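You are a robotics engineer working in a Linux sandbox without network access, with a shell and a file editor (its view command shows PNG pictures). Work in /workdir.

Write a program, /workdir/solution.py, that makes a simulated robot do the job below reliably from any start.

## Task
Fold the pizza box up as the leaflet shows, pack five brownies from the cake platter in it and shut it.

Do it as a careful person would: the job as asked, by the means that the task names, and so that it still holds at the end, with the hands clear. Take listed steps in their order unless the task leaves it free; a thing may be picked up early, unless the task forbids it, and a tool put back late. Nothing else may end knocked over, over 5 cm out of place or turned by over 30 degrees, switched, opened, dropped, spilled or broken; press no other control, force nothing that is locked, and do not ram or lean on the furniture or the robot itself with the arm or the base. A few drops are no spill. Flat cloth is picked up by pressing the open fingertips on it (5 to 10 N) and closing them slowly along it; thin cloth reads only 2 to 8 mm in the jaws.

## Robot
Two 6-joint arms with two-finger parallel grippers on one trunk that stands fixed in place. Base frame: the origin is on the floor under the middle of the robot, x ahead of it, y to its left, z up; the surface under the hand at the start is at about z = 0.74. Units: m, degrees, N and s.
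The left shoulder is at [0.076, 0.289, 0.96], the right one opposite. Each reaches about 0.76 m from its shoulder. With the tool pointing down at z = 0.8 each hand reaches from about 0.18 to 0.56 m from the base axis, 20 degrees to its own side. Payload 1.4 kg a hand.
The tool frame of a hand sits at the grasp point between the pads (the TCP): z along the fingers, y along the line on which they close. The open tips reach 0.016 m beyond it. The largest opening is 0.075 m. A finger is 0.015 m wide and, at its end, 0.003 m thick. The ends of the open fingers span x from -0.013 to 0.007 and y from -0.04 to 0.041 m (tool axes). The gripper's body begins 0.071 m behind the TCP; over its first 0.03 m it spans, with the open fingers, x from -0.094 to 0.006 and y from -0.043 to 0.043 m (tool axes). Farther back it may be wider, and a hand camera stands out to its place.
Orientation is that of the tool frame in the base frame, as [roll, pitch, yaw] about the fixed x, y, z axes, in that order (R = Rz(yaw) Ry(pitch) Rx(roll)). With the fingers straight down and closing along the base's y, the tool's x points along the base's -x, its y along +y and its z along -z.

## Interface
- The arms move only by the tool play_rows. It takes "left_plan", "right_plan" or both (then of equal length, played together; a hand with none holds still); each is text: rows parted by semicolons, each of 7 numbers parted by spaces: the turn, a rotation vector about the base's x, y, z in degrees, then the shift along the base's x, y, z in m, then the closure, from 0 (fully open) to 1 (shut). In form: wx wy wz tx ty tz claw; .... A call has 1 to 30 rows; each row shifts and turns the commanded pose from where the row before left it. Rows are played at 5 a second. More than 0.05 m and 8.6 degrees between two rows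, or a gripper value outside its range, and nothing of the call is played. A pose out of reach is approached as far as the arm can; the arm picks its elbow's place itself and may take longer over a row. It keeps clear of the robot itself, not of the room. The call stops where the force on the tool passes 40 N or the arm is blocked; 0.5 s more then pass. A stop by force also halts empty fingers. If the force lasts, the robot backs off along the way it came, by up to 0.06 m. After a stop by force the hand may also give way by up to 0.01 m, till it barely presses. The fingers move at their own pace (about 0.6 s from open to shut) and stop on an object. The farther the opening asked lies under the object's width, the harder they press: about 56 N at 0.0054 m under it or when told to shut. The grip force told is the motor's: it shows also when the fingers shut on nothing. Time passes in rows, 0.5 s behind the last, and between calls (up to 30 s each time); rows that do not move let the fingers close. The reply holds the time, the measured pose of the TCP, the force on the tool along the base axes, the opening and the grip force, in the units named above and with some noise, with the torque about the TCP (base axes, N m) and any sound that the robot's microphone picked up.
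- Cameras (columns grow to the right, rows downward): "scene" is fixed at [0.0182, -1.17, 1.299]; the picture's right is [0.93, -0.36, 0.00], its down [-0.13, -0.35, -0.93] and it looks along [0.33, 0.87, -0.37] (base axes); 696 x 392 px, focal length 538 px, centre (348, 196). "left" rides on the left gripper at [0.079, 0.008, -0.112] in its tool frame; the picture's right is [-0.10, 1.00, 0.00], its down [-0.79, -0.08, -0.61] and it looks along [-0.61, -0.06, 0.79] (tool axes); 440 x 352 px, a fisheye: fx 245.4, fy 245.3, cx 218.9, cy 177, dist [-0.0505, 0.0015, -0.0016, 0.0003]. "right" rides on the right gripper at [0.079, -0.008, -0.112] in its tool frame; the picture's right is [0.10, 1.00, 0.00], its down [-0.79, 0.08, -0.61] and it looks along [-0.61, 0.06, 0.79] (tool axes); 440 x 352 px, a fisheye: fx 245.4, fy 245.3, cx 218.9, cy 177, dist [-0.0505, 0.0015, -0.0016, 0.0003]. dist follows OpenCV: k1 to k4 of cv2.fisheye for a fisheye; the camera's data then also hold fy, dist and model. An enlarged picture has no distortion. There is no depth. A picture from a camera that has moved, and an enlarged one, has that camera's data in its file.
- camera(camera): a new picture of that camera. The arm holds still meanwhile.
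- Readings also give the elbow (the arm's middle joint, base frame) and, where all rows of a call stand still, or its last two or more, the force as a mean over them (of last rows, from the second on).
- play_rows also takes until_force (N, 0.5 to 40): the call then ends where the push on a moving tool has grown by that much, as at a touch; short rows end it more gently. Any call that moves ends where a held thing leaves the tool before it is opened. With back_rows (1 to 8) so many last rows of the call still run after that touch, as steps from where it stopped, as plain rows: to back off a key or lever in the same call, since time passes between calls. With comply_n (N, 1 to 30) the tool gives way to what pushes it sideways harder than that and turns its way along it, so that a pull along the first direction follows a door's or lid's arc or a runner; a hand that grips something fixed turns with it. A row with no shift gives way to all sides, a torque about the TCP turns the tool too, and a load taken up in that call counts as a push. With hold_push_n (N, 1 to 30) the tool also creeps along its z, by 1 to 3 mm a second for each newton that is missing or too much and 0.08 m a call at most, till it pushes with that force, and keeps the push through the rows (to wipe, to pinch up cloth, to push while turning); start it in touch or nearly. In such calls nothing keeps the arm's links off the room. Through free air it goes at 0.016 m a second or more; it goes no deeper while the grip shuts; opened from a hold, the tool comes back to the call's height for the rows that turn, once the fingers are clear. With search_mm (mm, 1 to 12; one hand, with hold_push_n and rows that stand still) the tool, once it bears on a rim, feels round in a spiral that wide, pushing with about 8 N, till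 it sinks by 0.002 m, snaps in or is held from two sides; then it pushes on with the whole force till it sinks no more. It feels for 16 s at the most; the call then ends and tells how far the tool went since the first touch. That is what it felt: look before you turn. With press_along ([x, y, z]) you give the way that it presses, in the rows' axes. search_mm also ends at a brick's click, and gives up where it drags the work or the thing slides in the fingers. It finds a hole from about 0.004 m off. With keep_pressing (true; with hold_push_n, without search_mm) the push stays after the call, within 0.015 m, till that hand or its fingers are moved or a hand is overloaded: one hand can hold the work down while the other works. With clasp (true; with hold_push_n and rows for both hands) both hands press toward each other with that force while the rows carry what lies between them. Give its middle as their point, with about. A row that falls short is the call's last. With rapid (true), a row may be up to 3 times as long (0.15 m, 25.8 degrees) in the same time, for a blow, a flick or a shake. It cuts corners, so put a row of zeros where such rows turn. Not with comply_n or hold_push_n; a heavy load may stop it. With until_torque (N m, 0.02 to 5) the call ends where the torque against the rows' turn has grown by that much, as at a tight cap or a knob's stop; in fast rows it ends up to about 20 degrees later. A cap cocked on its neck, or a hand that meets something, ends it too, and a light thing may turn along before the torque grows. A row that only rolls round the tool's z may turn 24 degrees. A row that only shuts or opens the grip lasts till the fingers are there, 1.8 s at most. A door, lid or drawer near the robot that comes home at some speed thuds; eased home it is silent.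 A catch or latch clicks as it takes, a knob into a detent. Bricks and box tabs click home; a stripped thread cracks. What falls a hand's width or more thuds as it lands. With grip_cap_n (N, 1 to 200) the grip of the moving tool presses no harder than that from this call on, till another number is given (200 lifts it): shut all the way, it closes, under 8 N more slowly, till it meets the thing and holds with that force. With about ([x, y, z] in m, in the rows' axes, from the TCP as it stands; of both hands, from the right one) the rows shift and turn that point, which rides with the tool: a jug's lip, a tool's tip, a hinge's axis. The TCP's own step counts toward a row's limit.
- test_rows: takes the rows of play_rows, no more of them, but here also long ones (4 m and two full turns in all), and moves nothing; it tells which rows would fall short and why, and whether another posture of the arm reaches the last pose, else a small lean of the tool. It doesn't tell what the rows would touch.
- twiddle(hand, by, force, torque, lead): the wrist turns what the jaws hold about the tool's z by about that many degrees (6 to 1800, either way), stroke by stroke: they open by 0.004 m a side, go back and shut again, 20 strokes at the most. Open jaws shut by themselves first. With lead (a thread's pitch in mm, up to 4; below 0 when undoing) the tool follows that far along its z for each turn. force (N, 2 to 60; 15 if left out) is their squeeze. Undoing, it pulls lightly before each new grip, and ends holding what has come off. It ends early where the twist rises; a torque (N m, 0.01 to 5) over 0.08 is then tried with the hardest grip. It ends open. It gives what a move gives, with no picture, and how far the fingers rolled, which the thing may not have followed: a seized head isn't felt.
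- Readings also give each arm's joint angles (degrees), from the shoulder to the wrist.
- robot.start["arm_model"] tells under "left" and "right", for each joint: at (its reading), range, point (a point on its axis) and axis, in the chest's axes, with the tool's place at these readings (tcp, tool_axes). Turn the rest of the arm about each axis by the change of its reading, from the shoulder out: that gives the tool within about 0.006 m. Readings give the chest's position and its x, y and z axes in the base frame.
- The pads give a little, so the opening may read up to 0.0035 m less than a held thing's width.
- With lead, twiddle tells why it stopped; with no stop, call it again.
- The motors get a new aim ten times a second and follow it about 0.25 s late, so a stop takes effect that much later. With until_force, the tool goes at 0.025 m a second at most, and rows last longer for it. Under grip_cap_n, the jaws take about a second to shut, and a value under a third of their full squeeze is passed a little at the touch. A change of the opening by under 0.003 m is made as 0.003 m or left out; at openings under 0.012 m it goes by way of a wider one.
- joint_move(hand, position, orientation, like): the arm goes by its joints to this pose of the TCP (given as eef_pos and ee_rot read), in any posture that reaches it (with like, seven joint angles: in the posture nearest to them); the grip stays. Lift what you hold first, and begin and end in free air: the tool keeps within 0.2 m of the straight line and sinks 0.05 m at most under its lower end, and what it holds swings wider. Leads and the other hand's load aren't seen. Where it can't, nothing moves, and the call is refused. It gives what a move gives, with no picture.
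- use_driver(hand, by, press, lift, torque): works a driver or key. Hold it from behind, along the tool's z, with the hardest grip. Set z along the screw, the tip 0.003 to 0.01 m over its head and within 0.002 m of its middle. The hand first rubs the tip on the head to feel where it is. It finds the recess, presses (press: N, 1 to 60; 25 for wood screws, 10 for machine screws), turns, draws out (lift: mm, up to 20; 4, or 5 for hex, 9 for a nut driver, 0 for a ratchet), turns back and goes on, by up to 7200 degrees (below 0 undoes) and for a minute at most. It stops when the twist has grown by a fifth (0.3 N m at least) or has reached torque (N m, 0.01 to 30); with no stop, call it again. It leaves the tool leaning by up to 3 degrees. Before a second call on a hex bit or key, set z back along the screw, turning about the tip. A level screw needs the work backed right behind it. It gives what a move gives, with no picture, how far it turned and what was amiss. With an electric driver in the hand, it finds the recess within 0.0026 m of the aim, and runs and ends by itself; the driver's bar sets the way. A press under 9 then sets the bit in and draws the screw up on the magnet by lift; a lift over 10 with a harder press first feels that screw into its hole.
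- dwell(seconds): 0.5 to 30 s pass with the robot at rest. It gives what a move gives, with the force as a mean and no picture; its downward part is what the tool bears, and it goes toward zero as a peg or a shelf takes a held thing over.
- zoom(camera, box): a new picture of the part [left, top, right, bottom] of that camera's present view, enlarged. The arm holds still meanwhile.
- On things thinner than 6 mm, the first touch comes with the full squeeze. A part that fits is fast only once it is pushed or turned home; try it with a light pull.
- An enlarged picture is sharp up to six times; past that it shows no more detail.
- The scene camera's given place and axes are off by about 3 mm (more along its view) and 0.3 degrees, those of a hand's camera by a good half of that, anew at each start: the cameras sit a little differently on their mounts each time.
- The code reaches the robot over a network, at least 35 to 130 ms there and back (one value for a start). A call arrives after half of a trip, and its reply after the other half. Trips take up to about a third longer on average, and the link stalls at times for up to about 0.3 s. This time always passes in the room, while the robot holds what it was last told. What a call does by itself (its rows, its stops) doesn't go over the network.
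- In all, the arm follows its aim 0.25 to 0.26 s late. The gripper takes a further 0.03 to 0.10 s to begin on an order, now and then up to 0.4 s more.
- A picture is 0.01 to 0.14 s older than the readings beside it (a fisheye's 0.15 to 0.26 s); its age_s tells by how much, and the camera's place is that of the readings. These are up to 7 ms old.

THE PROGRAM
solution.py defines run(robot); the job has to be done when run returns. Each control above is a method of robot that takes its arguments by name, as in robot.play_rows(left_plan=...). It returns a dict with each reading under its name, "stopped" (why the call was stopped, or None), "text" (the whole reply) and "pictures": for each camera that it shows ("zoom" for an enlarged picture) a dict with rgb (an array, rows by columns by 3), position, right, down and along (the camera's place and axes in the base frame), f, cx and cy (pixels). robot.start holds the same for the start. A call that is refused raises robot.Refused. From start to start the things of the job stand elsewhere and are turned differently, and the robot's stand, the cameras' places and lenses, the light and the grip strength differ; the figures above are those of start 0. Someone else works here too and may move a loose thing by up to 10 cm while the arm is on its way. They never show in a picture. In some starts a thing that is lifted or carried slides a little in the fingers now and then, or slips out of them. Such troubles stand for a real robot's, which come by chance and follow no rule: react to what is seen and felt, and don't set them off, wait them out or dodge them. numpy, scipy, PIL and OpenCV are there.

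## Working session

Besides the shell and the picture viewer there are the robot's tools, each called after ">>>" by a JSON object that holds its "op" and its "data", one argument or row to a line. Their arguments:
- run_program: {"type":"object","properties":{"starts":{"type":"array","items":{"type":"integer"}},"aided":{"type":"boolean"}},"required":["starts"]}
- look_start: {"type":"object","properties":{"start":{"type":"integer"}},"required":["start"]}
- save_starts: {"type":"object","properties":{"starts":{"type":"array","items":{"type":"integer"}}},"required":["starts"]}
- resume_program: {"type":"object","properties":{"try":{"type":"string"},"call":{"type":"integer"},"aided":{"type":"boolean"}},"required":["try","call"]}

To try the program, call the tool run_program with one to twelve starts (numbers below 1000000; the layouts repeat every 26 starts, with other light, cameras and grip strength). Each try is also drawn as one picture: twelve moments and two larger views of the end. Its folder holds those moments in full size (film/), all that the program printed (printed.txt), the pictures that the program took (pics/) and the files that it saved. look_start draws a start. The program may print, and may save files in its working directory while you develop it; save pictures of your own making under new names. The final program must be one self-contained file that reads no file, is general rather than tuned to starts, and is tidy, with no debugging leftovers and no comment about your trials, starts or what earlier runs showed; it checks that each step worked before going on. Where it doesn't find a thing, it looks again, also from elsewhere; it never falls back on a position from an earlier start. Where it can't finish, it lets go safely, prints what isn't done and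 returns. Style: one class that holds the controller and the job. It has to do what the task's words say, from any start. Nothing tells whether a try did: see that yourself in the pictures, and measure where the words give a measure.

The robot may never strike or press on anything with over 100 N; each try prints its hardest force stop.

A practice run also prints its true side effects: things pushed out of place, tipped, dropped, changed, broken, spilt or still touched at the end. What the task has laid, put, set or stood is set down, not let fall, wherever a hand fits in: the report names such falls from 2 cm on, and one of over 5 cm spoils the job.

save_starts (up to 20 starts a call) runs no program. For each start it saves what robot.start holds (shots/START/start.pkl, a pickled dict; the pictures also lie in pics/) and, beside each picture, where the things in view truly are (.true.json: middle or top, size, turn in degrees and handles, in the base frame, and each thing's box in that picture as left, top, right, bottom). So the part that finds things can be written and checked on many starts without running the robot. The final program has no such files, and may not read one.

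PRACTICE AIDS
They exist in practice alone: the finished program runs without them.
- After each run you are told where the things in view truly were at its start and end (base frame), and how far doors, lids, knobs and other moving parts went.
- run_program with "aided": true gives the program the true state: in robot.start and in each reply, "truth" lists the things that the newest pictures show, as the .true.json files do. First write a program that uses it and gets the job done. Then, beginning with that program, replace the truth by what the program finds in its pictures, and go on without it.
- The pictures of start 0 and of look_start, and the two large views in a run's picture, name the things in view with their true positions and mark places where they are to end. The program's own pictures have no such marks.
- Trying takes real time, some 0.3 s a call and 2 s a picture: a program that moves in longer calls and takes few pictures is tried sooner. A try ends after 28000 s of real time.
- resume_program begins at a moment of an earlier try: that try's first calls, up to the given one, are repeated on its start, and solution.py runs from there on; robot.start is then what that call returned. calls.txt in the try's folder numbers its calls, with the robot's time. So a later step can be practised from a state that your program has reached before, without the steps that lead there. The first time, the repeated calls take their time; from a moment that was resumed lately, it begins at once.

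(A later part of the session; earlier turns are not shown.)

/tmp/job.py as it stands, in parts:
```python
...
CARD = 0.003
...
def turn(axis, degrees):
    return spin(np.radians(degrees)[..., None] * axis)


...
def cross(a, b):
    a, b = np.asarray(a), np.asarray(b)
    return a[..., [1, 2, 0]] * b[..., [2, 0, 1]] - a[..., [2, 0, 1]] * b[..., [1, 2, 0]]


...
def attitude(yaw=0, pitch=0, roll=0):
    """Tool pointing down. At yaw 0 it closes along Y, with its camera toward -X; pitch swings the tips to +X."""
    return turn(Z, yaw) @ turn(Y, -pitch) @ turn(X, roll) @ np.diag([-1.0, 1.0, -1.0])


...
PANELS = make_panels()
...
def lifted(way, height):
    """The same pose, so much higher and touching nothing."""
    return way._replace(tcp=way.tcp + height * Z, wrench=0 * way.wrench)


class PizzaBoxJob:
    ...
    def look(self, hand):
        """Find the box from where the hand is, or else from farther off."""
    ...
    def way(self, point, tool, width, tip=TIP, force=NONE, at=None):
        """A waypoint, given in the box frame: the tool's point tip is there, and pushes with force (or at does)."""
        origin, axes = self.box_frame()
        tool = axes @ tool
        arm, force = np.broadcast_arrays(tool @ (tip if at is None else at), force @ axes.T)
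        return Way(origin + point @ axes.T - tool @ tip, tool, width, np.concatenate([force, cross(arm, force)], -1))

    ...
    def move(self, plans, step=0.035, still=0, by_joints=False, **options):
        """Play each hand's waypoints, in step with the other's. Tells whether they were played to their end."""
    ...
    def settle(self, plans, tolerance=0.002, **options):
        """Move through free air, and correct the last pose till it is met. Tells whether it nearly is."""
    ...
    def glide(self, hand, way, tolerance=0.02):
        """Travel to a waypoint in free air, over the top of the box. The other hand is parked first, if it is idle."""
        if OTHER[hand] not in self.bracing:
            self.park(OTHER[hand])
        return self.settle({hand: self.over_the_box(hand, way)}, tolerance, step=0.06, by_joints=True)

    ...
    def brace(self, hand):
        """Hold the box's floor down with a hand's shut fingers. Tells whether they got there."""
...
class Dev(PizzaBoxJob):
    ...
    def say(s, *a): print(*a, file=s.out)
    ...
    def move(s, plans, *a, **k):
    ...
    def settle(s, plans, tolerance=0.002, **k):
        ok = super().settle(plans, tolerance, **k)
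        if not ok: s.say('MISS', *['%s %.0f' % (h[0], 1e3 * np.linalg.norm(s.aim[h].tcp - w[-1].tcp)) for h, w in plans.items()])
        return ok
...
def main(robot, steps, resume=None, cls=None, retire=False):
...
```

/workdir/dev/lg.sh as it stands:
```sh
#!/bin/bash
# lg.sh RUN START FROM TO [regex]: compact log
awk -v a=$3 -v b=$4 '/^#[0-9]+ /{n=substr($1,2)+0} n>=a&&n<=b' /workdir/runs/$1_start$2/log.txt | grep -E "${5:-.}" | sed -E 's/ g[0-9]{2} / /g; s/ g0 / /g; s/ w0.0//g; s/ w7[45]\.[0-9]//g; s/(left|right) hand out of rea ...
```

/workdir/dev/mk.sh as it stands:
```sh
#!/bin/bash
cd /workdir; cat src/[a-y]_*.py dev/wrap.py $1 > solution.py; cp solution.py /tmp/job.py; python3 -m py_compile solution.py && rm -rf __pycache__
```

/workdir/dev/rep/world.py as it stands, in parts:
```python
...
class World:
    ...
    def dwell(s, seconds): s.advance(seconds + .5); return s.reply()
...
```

```bash
cd /workdir; W=150 dev/lg.sh 070 2 92 125 | grep -v "PLAN" | tail -22
```

```text
#104 brace |r -10,-92,90 w11.2 F-1,0,0 OOR other 0.017
#105 brace |r -16,-75,25 F0,0,1 
#106 brace |r -16,-78,6 F-1,-0,24 
#107 brace SEE l ok 0.84 208 est 378,2,-1.0 fS~76(76)±1 fFE~-7(-6)±1 fBE~-3(-6)±2 nS~74(76)±1 nBE~-6(-1)±2
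#108 steps |l 114,53,63 w10.9 F-1,-0,1 OOR 4 0.007
#109 steps |l 123,55,24 F0,-0,-1 
#110 steps |l 152,41,66 F-0,0,1 
MISS l 38
#111 steps B364,3,0.0 fFE=-31 fS=148 fBE=-31 |l 93,54,40 F6,3,9 
#112 steps fFE=-33 fBE=-33 |l 67,66,23 F5,4,11 
#113 steps fFE=-71 fS=159 fBE=-65 |l 63,66,16 F8,3,18 
#114 steps fFE=-73 |l 64,66,17 F7,4,26 
#115 steps |l 61,67,13 F3,4,30 
#116 steps fFE=-40 fBE=-36 fS=94 |l 110,58,100 F2,-0,1 
#117 steps SEE l FAIL 0.11 11 anew est 378,2,-1.0 fS~76(94)±1 fFE~-7(-40)±1 fBE~-3(-36)±2 nS~74(76)±1 nBE~-6(-1)±2
#118 let_go |r -20,-78,104 F-0,-0,-0 
#119 park |r -72,-453,223 F-0,-1,-1 
#120 overhead |l 100,57,109 w12.9 F-3,1,-2 OOR 4 0.011
#121 overhead |l -114,106,186 F-1,1,-1 stopped in row 9 (left hand): the arm was blocked; the commanded pose is now the measured one
#122 overhead |l -99,95,203 F-1,0,-0 
#123 steps SEE l ok 0.56 168 est 385,-3,-0.8 fS~77(94)±2 fFE~-7(-40)±1 fBE~-3(-36)±2 nS~76(76)±1 nBE~-5(-1)±2
MARK end #123 nS=76 fS=94 fFE=-40 fBE=-36
```

```bash
cd /workdir; cat > /tmp/x1.py <<'EOF'
class Exp(Dev):
    def flat_way(s, side, angle, off=0.0, push=0.0, lever=0.042, along=0.05):
        panel = PANELS[side]; swing = turn(cross(panel.outward, Z), angle); back = -swing[:, 2]
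        tool = attitude(roll=-12)
        clear = abs(back[0]) * (0.008 if back[0] > 0 else 0.014)
        return s.way(panel.hinge + along * Y + CARD / 2 * Z + lever * (swing @ panel.outward) + (CARD / 2 + clear + off) * back, tool, 0, force=-push * back)
def steps(j):
    at = partial(j.flat_way, 'far side')
    j.glide('left', lifted(at(70, 0.012), 0.04)); j.look('left'); j.brace('right')
    j.settle({'left': [lifted(at(70, 0.012), 0.03), at(70, 0.012)]}, 0.004)
    for top, f, hold in ((130, 6, 0), (130, 6, 20), (140, 8, 0), (140, 8, 20), (150, 12, 0)):
        j.move({'left': [at(a, push=np.interp(a, (76, 100, top), (1, 4, f))) for a in np.linspace(76, top, 8)]}, step=0.012, still=2)
        if hold: j.robot.dwell(seconds=hold); j.move({'left': [j.aim['left']]})
        j.move({'left': [at(120, push=2), at(100, 0.002), at(85, 0.004), at(70, 0.012)]}, step=0.008, still=2)
        j.say('REST', top, hold, j.robot.ang['far side'])
def run(robot): main(robot, steps, '068', cls=Exp)
EOF
dev/mk.sh /tmp/x1.py
```

```text
(no output)
```

>>> {"op": "resume_program", "data": {
  "try": "068_start2",
  "call": 92,
  "aided": true
}}

```text
start 2: the program ran to its end; ended at 252 s after 25 calls; force stops 0; side effects: bake box is still touched; bake box left side is still touched; picture: runs/071_start2/film.png
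truly, at the start (base frame, m): pizza box middle [0.351, -0.021, 0.741], turned 173.0 degrees; brownie middle [0.563, -0.164, 0.757], turned -88.0 degrees; pizza box inside top [0.351, -0.023, 0.743], turned 173.0 degrees; brownie middle [0.562, 0.069, 0.757], turned -87.0 degrees; brownie middle [0.562, -0.086, 0.757], turned -91.0 degrees; brownie middle [0.562, -0.241, 0.757], turned -87.0 degrees; brownie middle [0.561, -0.009, 0.757], turned -92.0 degrees; pizza box right front ear middle [0.246, 0.12, 0.741], turned to -0.0 degrees (shut 90.0, open 0.0); pizza box right side middle [0.23, -0.006, 0.741], turned to 0.0 degrees (shut 90.0, open 0.0); pizza box front wall middle [0.367, 0.105, 0.741], turned to -0.0 degrees (shut 90.0, open 0.0); pizza box lid flap middle [0.305, -0.385, 0.741], turned to 0.0 degrees (shut 90.0, open 0.0); pizza box wall top middle [0.371, 0.134, 0.741], turned to -0.0 degrees (shut 90.0, open 0.0); pizza box inner wall middle [0.374, 0.162, 0.741], turned to 0.0 degrees (shut 90.0, open 0.0); pizza box right back ear middle [0.214, -0.132, 0.741], turned to 0.0 degrees (shut 90.0, open 0.0); pizza box back wall middle [0.335, -0.148, 0.741], turned to -0.0 degrees (shut 90.0, open 0.0); pizza box right lid wing middle [0.208, -0.258, 0.741], turned to 0.0 degrees (shut 90.0, open 0.0)
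truly, at the end (base frame, m): pizza box middle [0.365, 0.003, 0.741], turned 180.0 degrees; brownie middle [0.563, -0.164, 0.757], turned -88.0 degrees; pizza box inside top [0.365, 0.001, 0.743], turned 180.0 degrees; brownie middle [0.562, 0.069, 0.757], turned -87.0 degrees; brownie middle [0.562, -0.086, 0.757], turned -91.0 degrees; brownie middle [0.562, -0.241, 0.757], turned -87.0 degrees; brownie middle [0.561, -0.009, 0.757], turned -92.0 degrees; pizza box left side middle [0.474, 0.002, 0.764], turned to 60.1 degrees (shut 90.0, open 0.0); pizza box back wall middle [0.365, -0.125, 0.742], turned to 0.0 degrees (shut 90.0, open 0.0); pizza box right back ear middle [0.261, -0.124, 0.766], turned to -1.0 degrees (shut 90.0, open 0.0); pizza box left front ear middle [0.477, 0.13, 0.762], turned to -5.5 degrees (shut 90.0, open 0.0); pizza box right side middle [0.262, 0.003, 0.766], turned to 75.6 degrees (shut 90.0, open 0.0); pizza box front wall middle [0.365, 0.13, 0.742], turned to 0.8 degrees (shut 90.0, open 0.0); pizza box wall top middle [0.366, 0.159, 0.742], turned to 0.2 degrees (shut 90.0, open 0.0); pizza box left back ear middle [0.476, -0.124, 0.762], turned to -5.6 degrees (shut 90.0, open 0.0); pizza box inner wall middle [0.366, 0.187, 0.743], turned to 0.0 degrees (shut 90.0, open 0.0)
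truly, parts that move: pizza box right front ear turns from 90 (shut) to 0 (open) degrees: -0 at the start, -1.2 to -0 on the way, -1.2 at the end; pizza box right side turns from 90 (shut) to 0 (open) degrees: 0 at the start, 0 to 75.7 on the way, 75.6 at the end; pizza box front wall turns from 90 (shut) to 0 (open) degrees: -0 at the start, -0 to 0.9 on the way, 0.8 at the end; pizza box lid flap turns from 90 (shut) to 0 (open) degrees: 0 at the start, 0 to 0.1 on the way, 0.1 at the end; pizza box wall top turns from 90 (shut) to 0 (open) degrees: -0 at the start, -0 to 0.2 on the way, 0.2 at the end; pizza box inner wall turns from 90 (shut) to 0 (open) degrees: 0 at the start, 0 to 0.1 on the way, 0 at the end; pizza box right back ear turns from 90 (shut) to 0 (open) degrees: 0 at the start, -1 to 0 on the way, -1 at the end; pizza box back wall turns from 90 (shut) to 0 (open) degrees: -0 at the start, -0.1 to -0 on the way, 0 at the end
MARK end #117 t252 nS=76 fS=60 fFE=-6 fBE=-6;
```

```bash
cd /workdir; W=110 dev/lg.sh 071 2 92 135 | grep -v "PLAN\|SEE" | tail -22
```

```text
#101 steps |l 136,50,43 F-4,2,0 
#102 steps fS=72 |l 139,50,50 F-3,3,6 
#103 steps fS=67 |l 114,61,30 F-4,2,3 
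MISS l 17
#104 steps fS=65 |l 37,56,18 F1,-1,-0 
#105 steps fS=62 |l 131,45,29 F-3,1,0 
REST 130 0 61.7
#106 steps |l 37,58,15 F2,-1,0 
#108 steps |l 35,58,16 F1,-0,0 
#109 steps |l 131,46,29 F-3,-0,-0 
REST 130 20 61.1
#110 steps fS=61 |l 22,62,5 F1,-0,0 
#111 steps |l 132,47,28 F-2,1,-0 
REST 140 0 60.6
#112 steps |l 21,63,5 F1,0,-0 
#114 steps |l 21,62,5 F1,0,0 
#115 steps |l 133,46,29 F-2,1,0 
REST 140 20 60.4
#116 steps |l 11,66,4 F4,-0,7 
#117 steps |l 131,46,28 F-3,0,0 
REST 150 0 60.1
MARK end #117 nS=76 fS=60 fFE=-6 fBE=-6
```

```bash
cd /workdir; wc -l src/*; cat src/a_head.py
```

```text
   370 src/a_head.py
   265 src/b_see.py
   194 src/c_move.py
   175 src/d_job.py
   210 src/e_two.py
   108 src/f_wall.py
   200 src/g_lid.py
   167 src/h_pack.py
    91 src/i_shut.py
     4 src/z_run.py
  1784 total
"""Fold a pizza box from its flat blank, pack five brownies in it and shut it.

Frames: "base" is the robot's frame. The "box" frame sits on the table under the middle of the box's floor,
with X across the box (away from the robot), Y toward its front wall and Z up. Lengths are in m, forces in N,
angles in degrees except in the arm's joints and in the estimator's state, which are in radians.
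"""
import re
from collections import namedtuple
from functools import partial
from itertools import product

import cv2
import numpy as np
from scipy.ndimage import center_of_mass, map_coordinates
from scipy.spatial.transform import Rotation

HANDS = ('left', 'right')
OTHER = {'left': 'right', 'right': 'left'}
SIDE = {'left': 1, 'right': -1}
EYE = X, Y, Z = np.eye(3)
SKEW = np.cross(EYE, EYE[:, None]).reshape(3, 9)
TABLE = 0.74
CARD = 0.003
OPEN = 0.075
TIP = np.array([-0.001, 0, 0.016])      # between the fingers' ends, in the tool frame
HEEL = np.array([-0.094, 0, -0.071])    # the corner of the gripper's body that is opposite to the camera
FINGER = np.array([[x, y, z] for z, xs, ys in ((0.018, (-0.012, 0.009), (-0.002, 0.005)), (-0.06, (-0.06, 0.009), (-0.002, 0.025)))
                   for x in xs for y in ys])          # the corners of a wedge that holds a finger
NONE = np.zeros(3)


# ---------------------------------------------------------------- rotations

def vec(*values):
    return np.array(values, float)


def spin(rotvec):
    """Rotation matrix of a rotation vector in radians. Like the functions of the arms, it also takes stacks."""
    angle = np.sqrt(np.square(rotvec).sum(-1))[..., None, None] + 1e-12
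    skew = (rotvec @ SKEW).reshape(*angle.shape[:-2], 3, 3) / angle
    return EYE + np.sin(angle) * skew + (1 - np.cos(angle)) * (skew @ skew)


def turn(axis, degrees):
    return spin(np.radians(degrees)[..., None] * axis)


def apply(matrix, vector):
    return (matrix @ vector[..., None])[..., 0]


def undo(matrix):
    return np.swapaxes(matrix, -1, -2)


def cross(a, b):
    a, b = np.asarray(a), np.asarray(b)
    return a[..., [1, 2, 0]] * b[..., [2, 0, 1]] - a[..., [2, 0, 1]] * b[..., [1, 2, 0]]


def rotvec_of(matrix):
    return Rotation.from_matrix(matrix).as_rotvec()


def cos(degrees):
    return np.cos(np.radians(degrees))


def sin(degrees):
    return np.sin(np.radians(degrees))


def attitude(yaw=0, pitch=0, roll=0):
    """Tool pointing down. At yaw 0 it closes along Y, with its camera toward -X; pitch swings the tips to +X."""
    return turn(Z, yaw) @ turn(Y, -pitch) @ turn(X, roll) @ np.diag([-1.0, 1.0, -1.0])


# ---------------------------------------------------------------- the arms

UPPER_ARM, FOREARM, WRIST, ELBOW_BEND = 0.264, 0.25224, 0.074, np.radians(13.76)
WRIST_TO_TCP = vec(0.044, 0, 0.1663)
JOINT_RANGE = np.radians([[-148, 148], [-88, 118], [2, 175], [-88, 88], [-88, 88], [-118, 118]])
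STIFFNESS = vec(80, 80, 80, 10, 10, 10)                    # of the motors, N m / rad
BORNE = np.triu(np.ones((6, 6))) * vec(0, 1.5, 1.0, 0.45, 0.4, 0.8)      # the links' masses that each joint bears
FLEX = 0.07                                                # of the links, as a share of the motors' give
MOST_STRAIN = 0.084                                        # a command farther from the tool counts as a blocked arm
FRICTION_LAG = np.radians([0.23, 0.6, 0.36, 0.28, 0.35, 0.28])
# The robot keeps the commanded hand (these points of it, in the tool frame) away from a ledge of its trunk.
HULL = np.array([[x, side * y, z] for side in (-1, 1) for x, y, z in (
    (0.004, 0.04, 0.012), (0.004, 0.05, -0.03), (-0.035, 0.054, -0.029), (-0.093, 0.06, -0.063), (0.004, 0.061, -0.058),
    (-0.092, 0.023, -0.095), (0.004, 0.035, -0.104), (0.042, 0.003, -0.135), (0.097, 0.002, -0.124), (-0.052, 0.036, -0.203))])
LEDGE = vec(0, 0, 0.8295), vec(0.144, 1, 0.0255)           # its middle and half size
COLUMN = vec(0, 0, -0.03), vec(0.05, 0.06, 0.09)           # the same for the foot of each arm, from its root
POLE = vec(-0.055, 0)                                      # an upright between the arms
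LEDGE_GAP = 0.024


def outside(points, middle, half):
    """How far points are from a box."""
    x, y, z = (np.abs(points[..., k] - middle[..., k]) - half[..., k] for k in range(3))
    return np.sqrt(sum(np.maximum(part, 0) ** 2 for part in (x, y, z))) + np.minimum(np.maximum(np.maximum(x, y), z), 0)


def finger_faces(width):
    """The wedge that holds both fingers, in the tool frame: outward normals and their distances."""
    normals = np.array([[0, 0, 1], [1, 0, 0], [-1, 0, 0.6], [0, 1, 0.2], [0, -1, 0.2], [0, 0, -1]])
    lengths = np.linalg.norm(normals, axis=1)
    return normals / lengths[:, None], vec(0.016, 0.007, 0.0196, width / 2 + 0.0062, width / 2 + 0.0062, 0.071) / lengths


def forward(root, q):
    """TCP position and orientation, Jacobian, the joints' torque from the arm's weight, and spots on the forearm."""
    q = np.moveaxis(q, -1, 0)[..., None]
    swing = spin(q[0] * Z)
    outward, across, up = swing[..., 0], swing[..., 1], swing[..., 2]
    shoulder = root + 0.02 * outward
    elbow = shoulder + UPPER_ARM * (np.sin(q[1]) * outward + np.cos(q[1]) * Z)
    slope = q[1] + q[2] - ELBOW_BEND
    wrist = elbow + FOREARM * (np.sin(slope) * outward + np.cos(slope) * Z)
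    link = swing @ spin((q[1] + q[2] + q[3]) * Y)
    centre = wrist + WRIST * link[..., 2]
    tool = link @ spin(q[4] * X) @ spin(q[5] * Z)
    tcp = centre + tool @ WRIST_TO_TCP
    points = np.stack([shoulder - 0.02 * outward, shoulder, elbow, wrist, centre, centre], -2)
    axes = np.stack([up, across, across, across, link[..., 0], tool[..., 2]], -2)
    jacobian = undo(np.concatenate([cross(axes, tcp[..., None, :] - points), axes], -1))
    middles = np.stack([shoulder, (shoulder + elbow) / 2, (elbow + wrist) / 2, centre, centre, (centre + tcp) / 2], -2)
    moments = BORNE @ middles - BORNE.sum(1)[:, None] * points
    forearm = np.stack([wrist + share * (elbow - wrist) for share in (0, 0.2, 0.44)], -2)
    return tcp, tool, jacobian, (cross(moments, -9.8 * Z) * axes).sum(-1), forearm


def inverse(root, tcp, tool):
    """Joint angles for a TCP pose, and how many m of reach are to spare."""
    x, y, z = np.moveaxis(tcp - tool @ WRIST_TO_TCP - root, -1, 0)
    swing = np.arctan2(y, x)
    local = spin(-swing[..., None] * Z) @ tool
    pitch = np.arctan2(local[..., 0, 2], local[..., 2, 2]) % (2 * np.pi)
    out, up = np.hypot(x, y) - 0.02 - WRIST * np.sin(pitch), z - WRIST * np.cos(pitch)
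    bend = np.arccos(np.clip((out ** 2 + up ** 2 - UPPER_ARM ** 2 - FOREARM ** 2) / (2 * UPPER_ARM * FOREARM), -1, 1))
    shoulder = np.arctan2(out, up) - np.arctan2(FOREARM * np.sin(bend), UPPER_ARM + FOREARM * np.cos(bend))
    elbow = bend + ELBOW_BEND
    q = np.stack([swing, shoulder, elbow, pitch - shoulder - elbow, -np.arcsin(np.clip(local[..., 1, 2], -1, 1)),
                  np.arctan2(local[..., 1, 0], local[..., 1, 1])], -1)
    return q, UPPER_ARM + FOREARM - np.hypot(out, up)


# ---------------------------------------------------------------- the blank

Panel = namedtuple('Panel', 'parent hinge outward outline')


def make_panels():
    """The blank's panels as it lies flat, parents before their children."""
    def both(*half):
        return list(half) + [(-x, y) for x, y in half[::-1]]

    panels = {
        'floor': (None, (0, 0), (0, 1), both((0.0964, 0.1015), (0.0964, -0.1015))),
        'front wall': ('floor', (0, 0.1015), (0, 1), both((0.098, 0.1525), (0.098, 0.1015))),
        'wall top': ('front wall', (0, 0.1525), (0, 1), both((0.094, 0.1593), (0.094, 0.1525))),
        'inner wall': ('wall top', (0, 0.1593), (0, 1), both(
            (0.035, 0.2075), (0.037, 0.2105), (0.07, 0.2105), (0.072, 0.2075), (0.094, 0.2075), (0.094, 0.1593))),
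        'back wall': ('floor', (0, -0.1015), (0, -1), both((0.097, -0.1015), (0.097, -0.1525))),
        'lid': ('back wall', (0, -0.1525), (0, -1), both((0.0935, -0.1525), (0.0935, -0.3457))),
        'flap': ('lid', (0, -0.3457), (0, -1), both((0.088, -0.3457), (0.076, -0.3887))),
    }
    for side, k in (('far', 1), ('near', -1)):
        for name, parent, hinge, outward, outline in (
                ('side', 'floor', (0.0964, 0), (1, 0),
                 [(0.0964, 0.099), (0.148, 0.099), (0.148, -0.099), (0.0964, -0.099)]),
                ('front ear', side + ' side', (0.123, 0.098), (0, 1),
                 [(0.0995, 0.098), (0.0995, 0.1597), (0.136, 0.1597), (0.146, 0.14), (0.146, 0.098)]),
                ('back ear', side + ' side', (0.123, -0.098), (0, -1),
                 [(0.0995, -0.098), (0.0995, -0.157), (0.136, -0.157), (0.146, -0.137), (0.146, -0.098)]),
                ('wing', 'lid', (0.092, -0.265), (1, 0),
                 [(0.092, -0.159), (0.101, -0.1605), (0.109, -0.1655), (0.118, -0.1745), (0.1275, -0.1885),
                  (0.1355, -0.205), (0.1355, -0.322), (0.092, -0.34)])):
            panels[side + ' ' + name] = (parent, (k * hinge[0], hinge[1]), (k * outward[0], outward[1]),
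                                         [(k * x, y) for x, y in outline])
    return {name: Panel(parent, vec(*hinge, 0), vec(*outward, 0), np.c_[outline, np.zeros(len(outline))])
            for name, (parent, hinge, outward, outline) in panels.items()}


def make_rim(spacing=0.005):
    """Points along all the panels' edges: panel number, place, direction along and out of the edge."""
    rim = []
    for number, panel in enumerate(PANELS.values()):
        corners = panel.outline
        sense = np.sign(cross(corners, np.roll(corners, -1, 0)).sum())
        for a, b in zip(corners, np.roll(corners, -1, 0)):
            length = np.linalg.norm(b - a)
            count, along = int(length / spacing), (b - a) / length
            rim += [(number, a + (b - a) * (i + 0.5) / count, along, sense * cross(along, Z)) for i in range(count)]
    return [np.array(column) for column in zip(*rim)]


def make_stencils():
    """Each panel's shape on a grid of 1 mm, with the flat blank's origin at (400, 400)."""
    stencils = np.zeros((len(PANELS), 800, 800), np.uint8)
    for stencil, panel in zip(stencils, PANELS.values()):
        cv2.fillPoly(stencil, [np.round(panel.outline[:, :2] * 1000 + 400).astype(np.int32)], 1)
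    return stencils.astype(bool)


def hangs_on(name, hinge):
    return name is not None and (name == hinge or hangs_on(PANELS[name].parent, hinge))


PANELS = make_panels()
NAMES = list(PANELS)
HINGES = NAMES[1:]
SIDES = ('far side', 'near side')
EARS = ('far back ear', 'near back ear', 'far front ear', 'near front ear')
SIDE_HEIGHT = 0.0516
# The panels that are pinched off the table: their breadth, the span of the jaws, and how far the hand leans over.
PINCH = {'far side': (SIDE_HEIGHT, 0.07, 35), 'near side': (SIDE_HEIGHT, 0.07, 35), 'inner wall': (0.0482, 0.055, 42)}
WALL = ('front wall', 'wall top', 'inner wall')
EAR_PUSH = {'back': 164, 'front': 124}                     # how far the ears are pushed; they spring back about half way
# The roll of the front wall, in steps: a fingertip's y and z, the tool's lean, the opening, the push and the lift that it
# takes, and which finger it is. Lengths are in mm.
COME = (222, 60, 40, 0), (220, 10, 40, 0)
HOOK = ((218, 3, 40, 0), (218, 3, 40, 0, 0, -2), (217, 3, 40, 0, 0, -2), (214, 3, 40, 0, 1, -1), (198, 5, 40, 0, 2.5),
        (187, 24, 20, 0, 2.5), (172, 40, -3, 0, 2, -0.5), (154, 54, -15, 0, 2, -0.5), (135, 62, -20, 0, 2, -1),
        (118, 65, -20, 0, 2, -1.3))
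DUCK = (125, 85, -15, 0), (175, 85, 0, 0), (215, 50, 25, 0), (205, 10, 45, 0), (170, 6, 45, 0)
RAISE = ((146, 5, 45, 0), (140, 13, 45, 0, 0.3, 0.9), (133, 26, 45, 0, 2.6, 3), (122, 36, 45, 0, 3.5, 2),
         (107, 41, 45, 0, 4, 0.3))
AROUND = (150, 38, 45, 0), (185, 60, 25, 0), (180, 112, 10, 0), (120, 112, 10, 60)
BEHIND = (100, 118, -10, 45), (160, 112, 20, 45), (165, 66, 45, 45)
OVER = (135, 68, 45, 55, 1), (108, 76, 45, 55, 2), (82, 76, 45, 55, 2.5, -0.2)
PRESS = (75, 54, 25, 55, -2, -17),
HOLD = (107, 36, 25, 42, 0, -17, 1), (103, 36, 25, 42, 9, -9, 1)
EASE = (103, 36, 45, 42, 9, -3.5, 1),
FOLD = (103, 36, 25, 42, 9, -4, 1), (103, 29, -2, 34, 8, -9, 1)
DESCEND = (64, 19, 7, 28, -1.2, -2.6),
MOVED_BY = np.array([[hangs_on(name, hinge) for hinge in HINGES] for name in NAMES])
RIM_PANEL, RIM_POINT, RIM_ALONG, RIM_OUT = make_rim()
STENCILS = make_stencils()


def fold_blank(angles):
    """Rotation and shift that take each panel from the flat blank into the box frame, for hinge angles in rad."""
    turns, shifts = [np.eye(3)], [CARD / 2 * Z]
    for name, angle in zip(HINGES, angles):
        panel = PANELS[name]
        parent = NAMES.index(panel.parent)
        local = spin(angle * cross(panel.outward, Z))
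        turns.append(turns[parent] @ local)
        shifts.append(shifts[parent] + turns[parent] @ (panel.hinge - local @ panel.hinge))
    return np.array(turns), np.array(shifts)


def cast(shape, origin, rays):
    """How far along each ray the first panel is met, in units of the ray's length; inf where there is none."""
    nearest = np.full(len(rays), np.inf)
    for stencil, rotation, shift in zip(STENCILS, *shape):
        start, way = (origin - shift) @ rotation, rays @ rotation
        reach = -start[2] / np.where(np.abs(way[:, 2]) < 1e-9, 1e-9, way[:, 2])
        cell = np.clip((start[:2] + reach[:, None] * way[:, :2]) * 1000 + 400.5, 0, 799).astype(int)
        nearest = np.where(stencil[cell[:, 1], cell[:, 0]] & (reach > 0), np.minimum(nearest, reach), nearest)
    return nearest


def outline_from(shape, eye):
    """The edge points that are seen from eye: panel number, place, direction along the edge, and whether the
    surroundings rather than more card lie behind them."""
    turns, shifts = shape[0][RIM_PANEL], shape[1][RIM_PANEL]
    point, along, out = (np.einsum('nij,nj->ni', turns, v) for v in (RIM_POINT, RIM_ALONG, RIM_OUT))
    point, normal = point + shifts, turns[:, :, 2]
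    aside = cross(along, point - eye)
    aside *= (np.where((aside * out).sum(1) < 0, -1, 1) / np.linalg.norm(aside, axis=1))[:, None]
    distance = np.linalg.norm(point - eye, axis=1)
    margin = (0.001 + distance * 0.012)[:, None] * aside
    outside, inside = (cast(shape, eye, point + k * margin - eye) for k in (1, -1))
    gap = 0.012 / distance
    seen = (outside > 1 + gap) & (inside > 1 - gap) & np.isfinite(inside)
    point = point + CARD / 2 * np.sign((aside * normal).sum(1))[:, None] * normal
    return RIM_PANEL[seen], point[seen], aside[seen], along[seen], np.isinf(outside[seen])


# ---------------------------------------------------------------- pictures

def project(picture, points):
    """Pixels of points that are given in the axes of a fisheye camera."""
    radius = np.hypot(points[..., 0], points[..., 1]) + 1e-12
    angle = np.arctan2(radius, points[..., 2])
    scale = angle * np.polyval([*picture['dist'][::-1], 1], angle ** 2) / radius
    return np.stack([picture['f'] * points[..., 0] * scale + picture['cx'],
                     picture['fy'] * points[..., 1] * scale + picture['cy']], -1)


def sample(image, pixels):
    return map_coordinates(image, [pixels[..., 1], pixels[..., 0]], order=1, cval=0)


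def colour_planes(rgb):
    """Red minus blue, the same as a share of both, and brightness."""
    smooth = cv2.GaussianBlur(rgb.astype(np.float32), (0, 0), 0.7)
    red, blue = smooth[..., 0], smooth[..., 2]
    return red - blue, (red - blue) / (red + blue + 8), smooth.max(2)


def find_edges(planes, pixels, normals, reach):
    """Look along each normal for the step from card to its surroundings: offset, found, and open to view."""
    steps = np.arange(-reach - 3, reach + 3.01, 0.5)
    lines = pixels[:, None] + steps[:, None] * normals[:, None]
    tint, warmth, light = (sample(plane, lines) for plane in planes)
    drop = tint[:, 4:-8] - tint[:, 8:-4]
    valid = (warmth[:, :-12] > 0.14) & (warmth[:, 12:] < 0.12) & (light[:, 12:] > BLACK)
    best = (drop * valid * (1 - 0.3 * np.abs(steps[6:-6]) / reach)).argmax(1)
    rows, inner = np.arange(len(best)), np.clip(best, 1, drop.shape[1] - 2)
    before, peak, after = (drop[rows, inner + k] for k in (-1, 0, 1))
    offset = steps[inner + 6] + 0.5 * np.clip(0.5 * (before - after) / np.minimum(before - 2 * peak + after, -1e-3), -1, 1)
    middle = len(steps) // 2
    clear = (light[:, middle + 6] > DARK) & ((light[:, middle - 6] > DARK) | (warmth[:, middle - 6] > 0.14))
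    return offset, valid[rows, inner] & (peak > 10) & (best == inner), clear


def find_fingertip(planes, pixel):
    """Apex of the dark finger that ends near pixel, or None unless it stands out against card all round."""
    left, top = np.round(pixel).astype(int) - 14
    _, warmth, light = (cv2.resize(plane[top:top + 28, left:left + 28], None, fx=4, fy=4) for plane in planes)
    ground, finger = np.median(light[:16]), np.percentile(light[-16:], 10)
    dark = light < (ground + finger) / 2
    if ground < finger + 60 or dark[:16].any() or np.mean(warmth[~dark] > 0.14) < 0.93:
        return None
    labels = cv2.connectedComponents(dark.astype(np.uint8))[1]
    rows, columns = np.nonzero(labels == np.bincount(labels[dark]).argmax())
    return vec(left + (columns[rows < rows.min() + 4].mean() + 0.5) / 4 - 0.5, top + rows.min() / 4 - 0.5)


def find_cake(rgb):
    """Where a picture shows a brownie's top, which is redder than card."""
    red, green, blue = np.moveaxis(cv2.GaussianBlur(rgb.astype(np.float32), (0, 0), 1), -1, 0)
    return ((red - blue > 0.14 * (red + blue)) & (green - blue < 0.44 * (red - blue)) & (red > 70)).astype(np.float32)


def find_squares(mask, side):
    """Squares of this side in a mask: row, column, turn in degrees, and how well each stands out (1 at the best)."""
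    half = side
    inside = np.abs(np.indices((2 * half + 1,) * 2) - half).max(0) / (side / 2)
    template = (np.clip((1 - inside) * side / 2 + 0.5, 0, 1) * 2 - (inside < 1.3)).astype(np.float32) / side ** 2
    yaws = np.arange(-42, 46, 3)
    scores = np.array([cv2.filter2D(mask, -1, cv2.warpAffine(template, cv2.getRotationMatrix2D((half, half), float(yaw), 1),
                                                             template.shape)) for yaw in yaws])
    best, found = scores.max(0), []
    while best.max() > 0.45:
        row, column = np.unravel_index(best.argmax(), best.shape)
        peak = np.maximum(best - best.max() + 0.04, 0) * (np.abs(np.indices(best.shape).T - (row, column)).max(-1).T < side / 3)
        found.append((*center_of_mass(peak), yaws[scores[:, row, column].argmax()], best.max()))
        cv2.circle(best, (int(column), int(row)), int(0.85 * side), 0, -1)
    return np.reshape(found, (-1, 4))


BLACK, DARK = 22, 60
CARD_COLOUR = vec(220, 181, 127)
BROWNIE = vec(0.048, 0.048, 0.02)
PLATTER = 0.007                     # how high the brownies lie on it
WORK_DEPTH = 0.35                   # of the free strip of table in front of the platter

# The estimator's state. Per arm: joint offsets, sag per N m, shift of its root, shift and turn of its camera.
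ARM = {'left': slice(0, 21), 'right': slice(21, 42)}
ARM_SPREAD = np.r_[np.radians([2, 2, 2, 4, 3, 3]), 0, 0.002, 0.002, 0.008, 0.008, 0.004, [0.006] * 3, [0.002] * 3, [0.004] * 3]
BOX = slice(42, 45)                 # x, y and yaw of the box frame
FOLDS = slice(45, 59)               # the hinges' angles
WOBBLE = slice(59, 65)              # what the arm's model misses in a single picture
TILT = 65                           # how far the box is tipped on its front edge
WOBBLE_SPREAD = np.r_[[0.001] * 3, [0.004] * 3]
```

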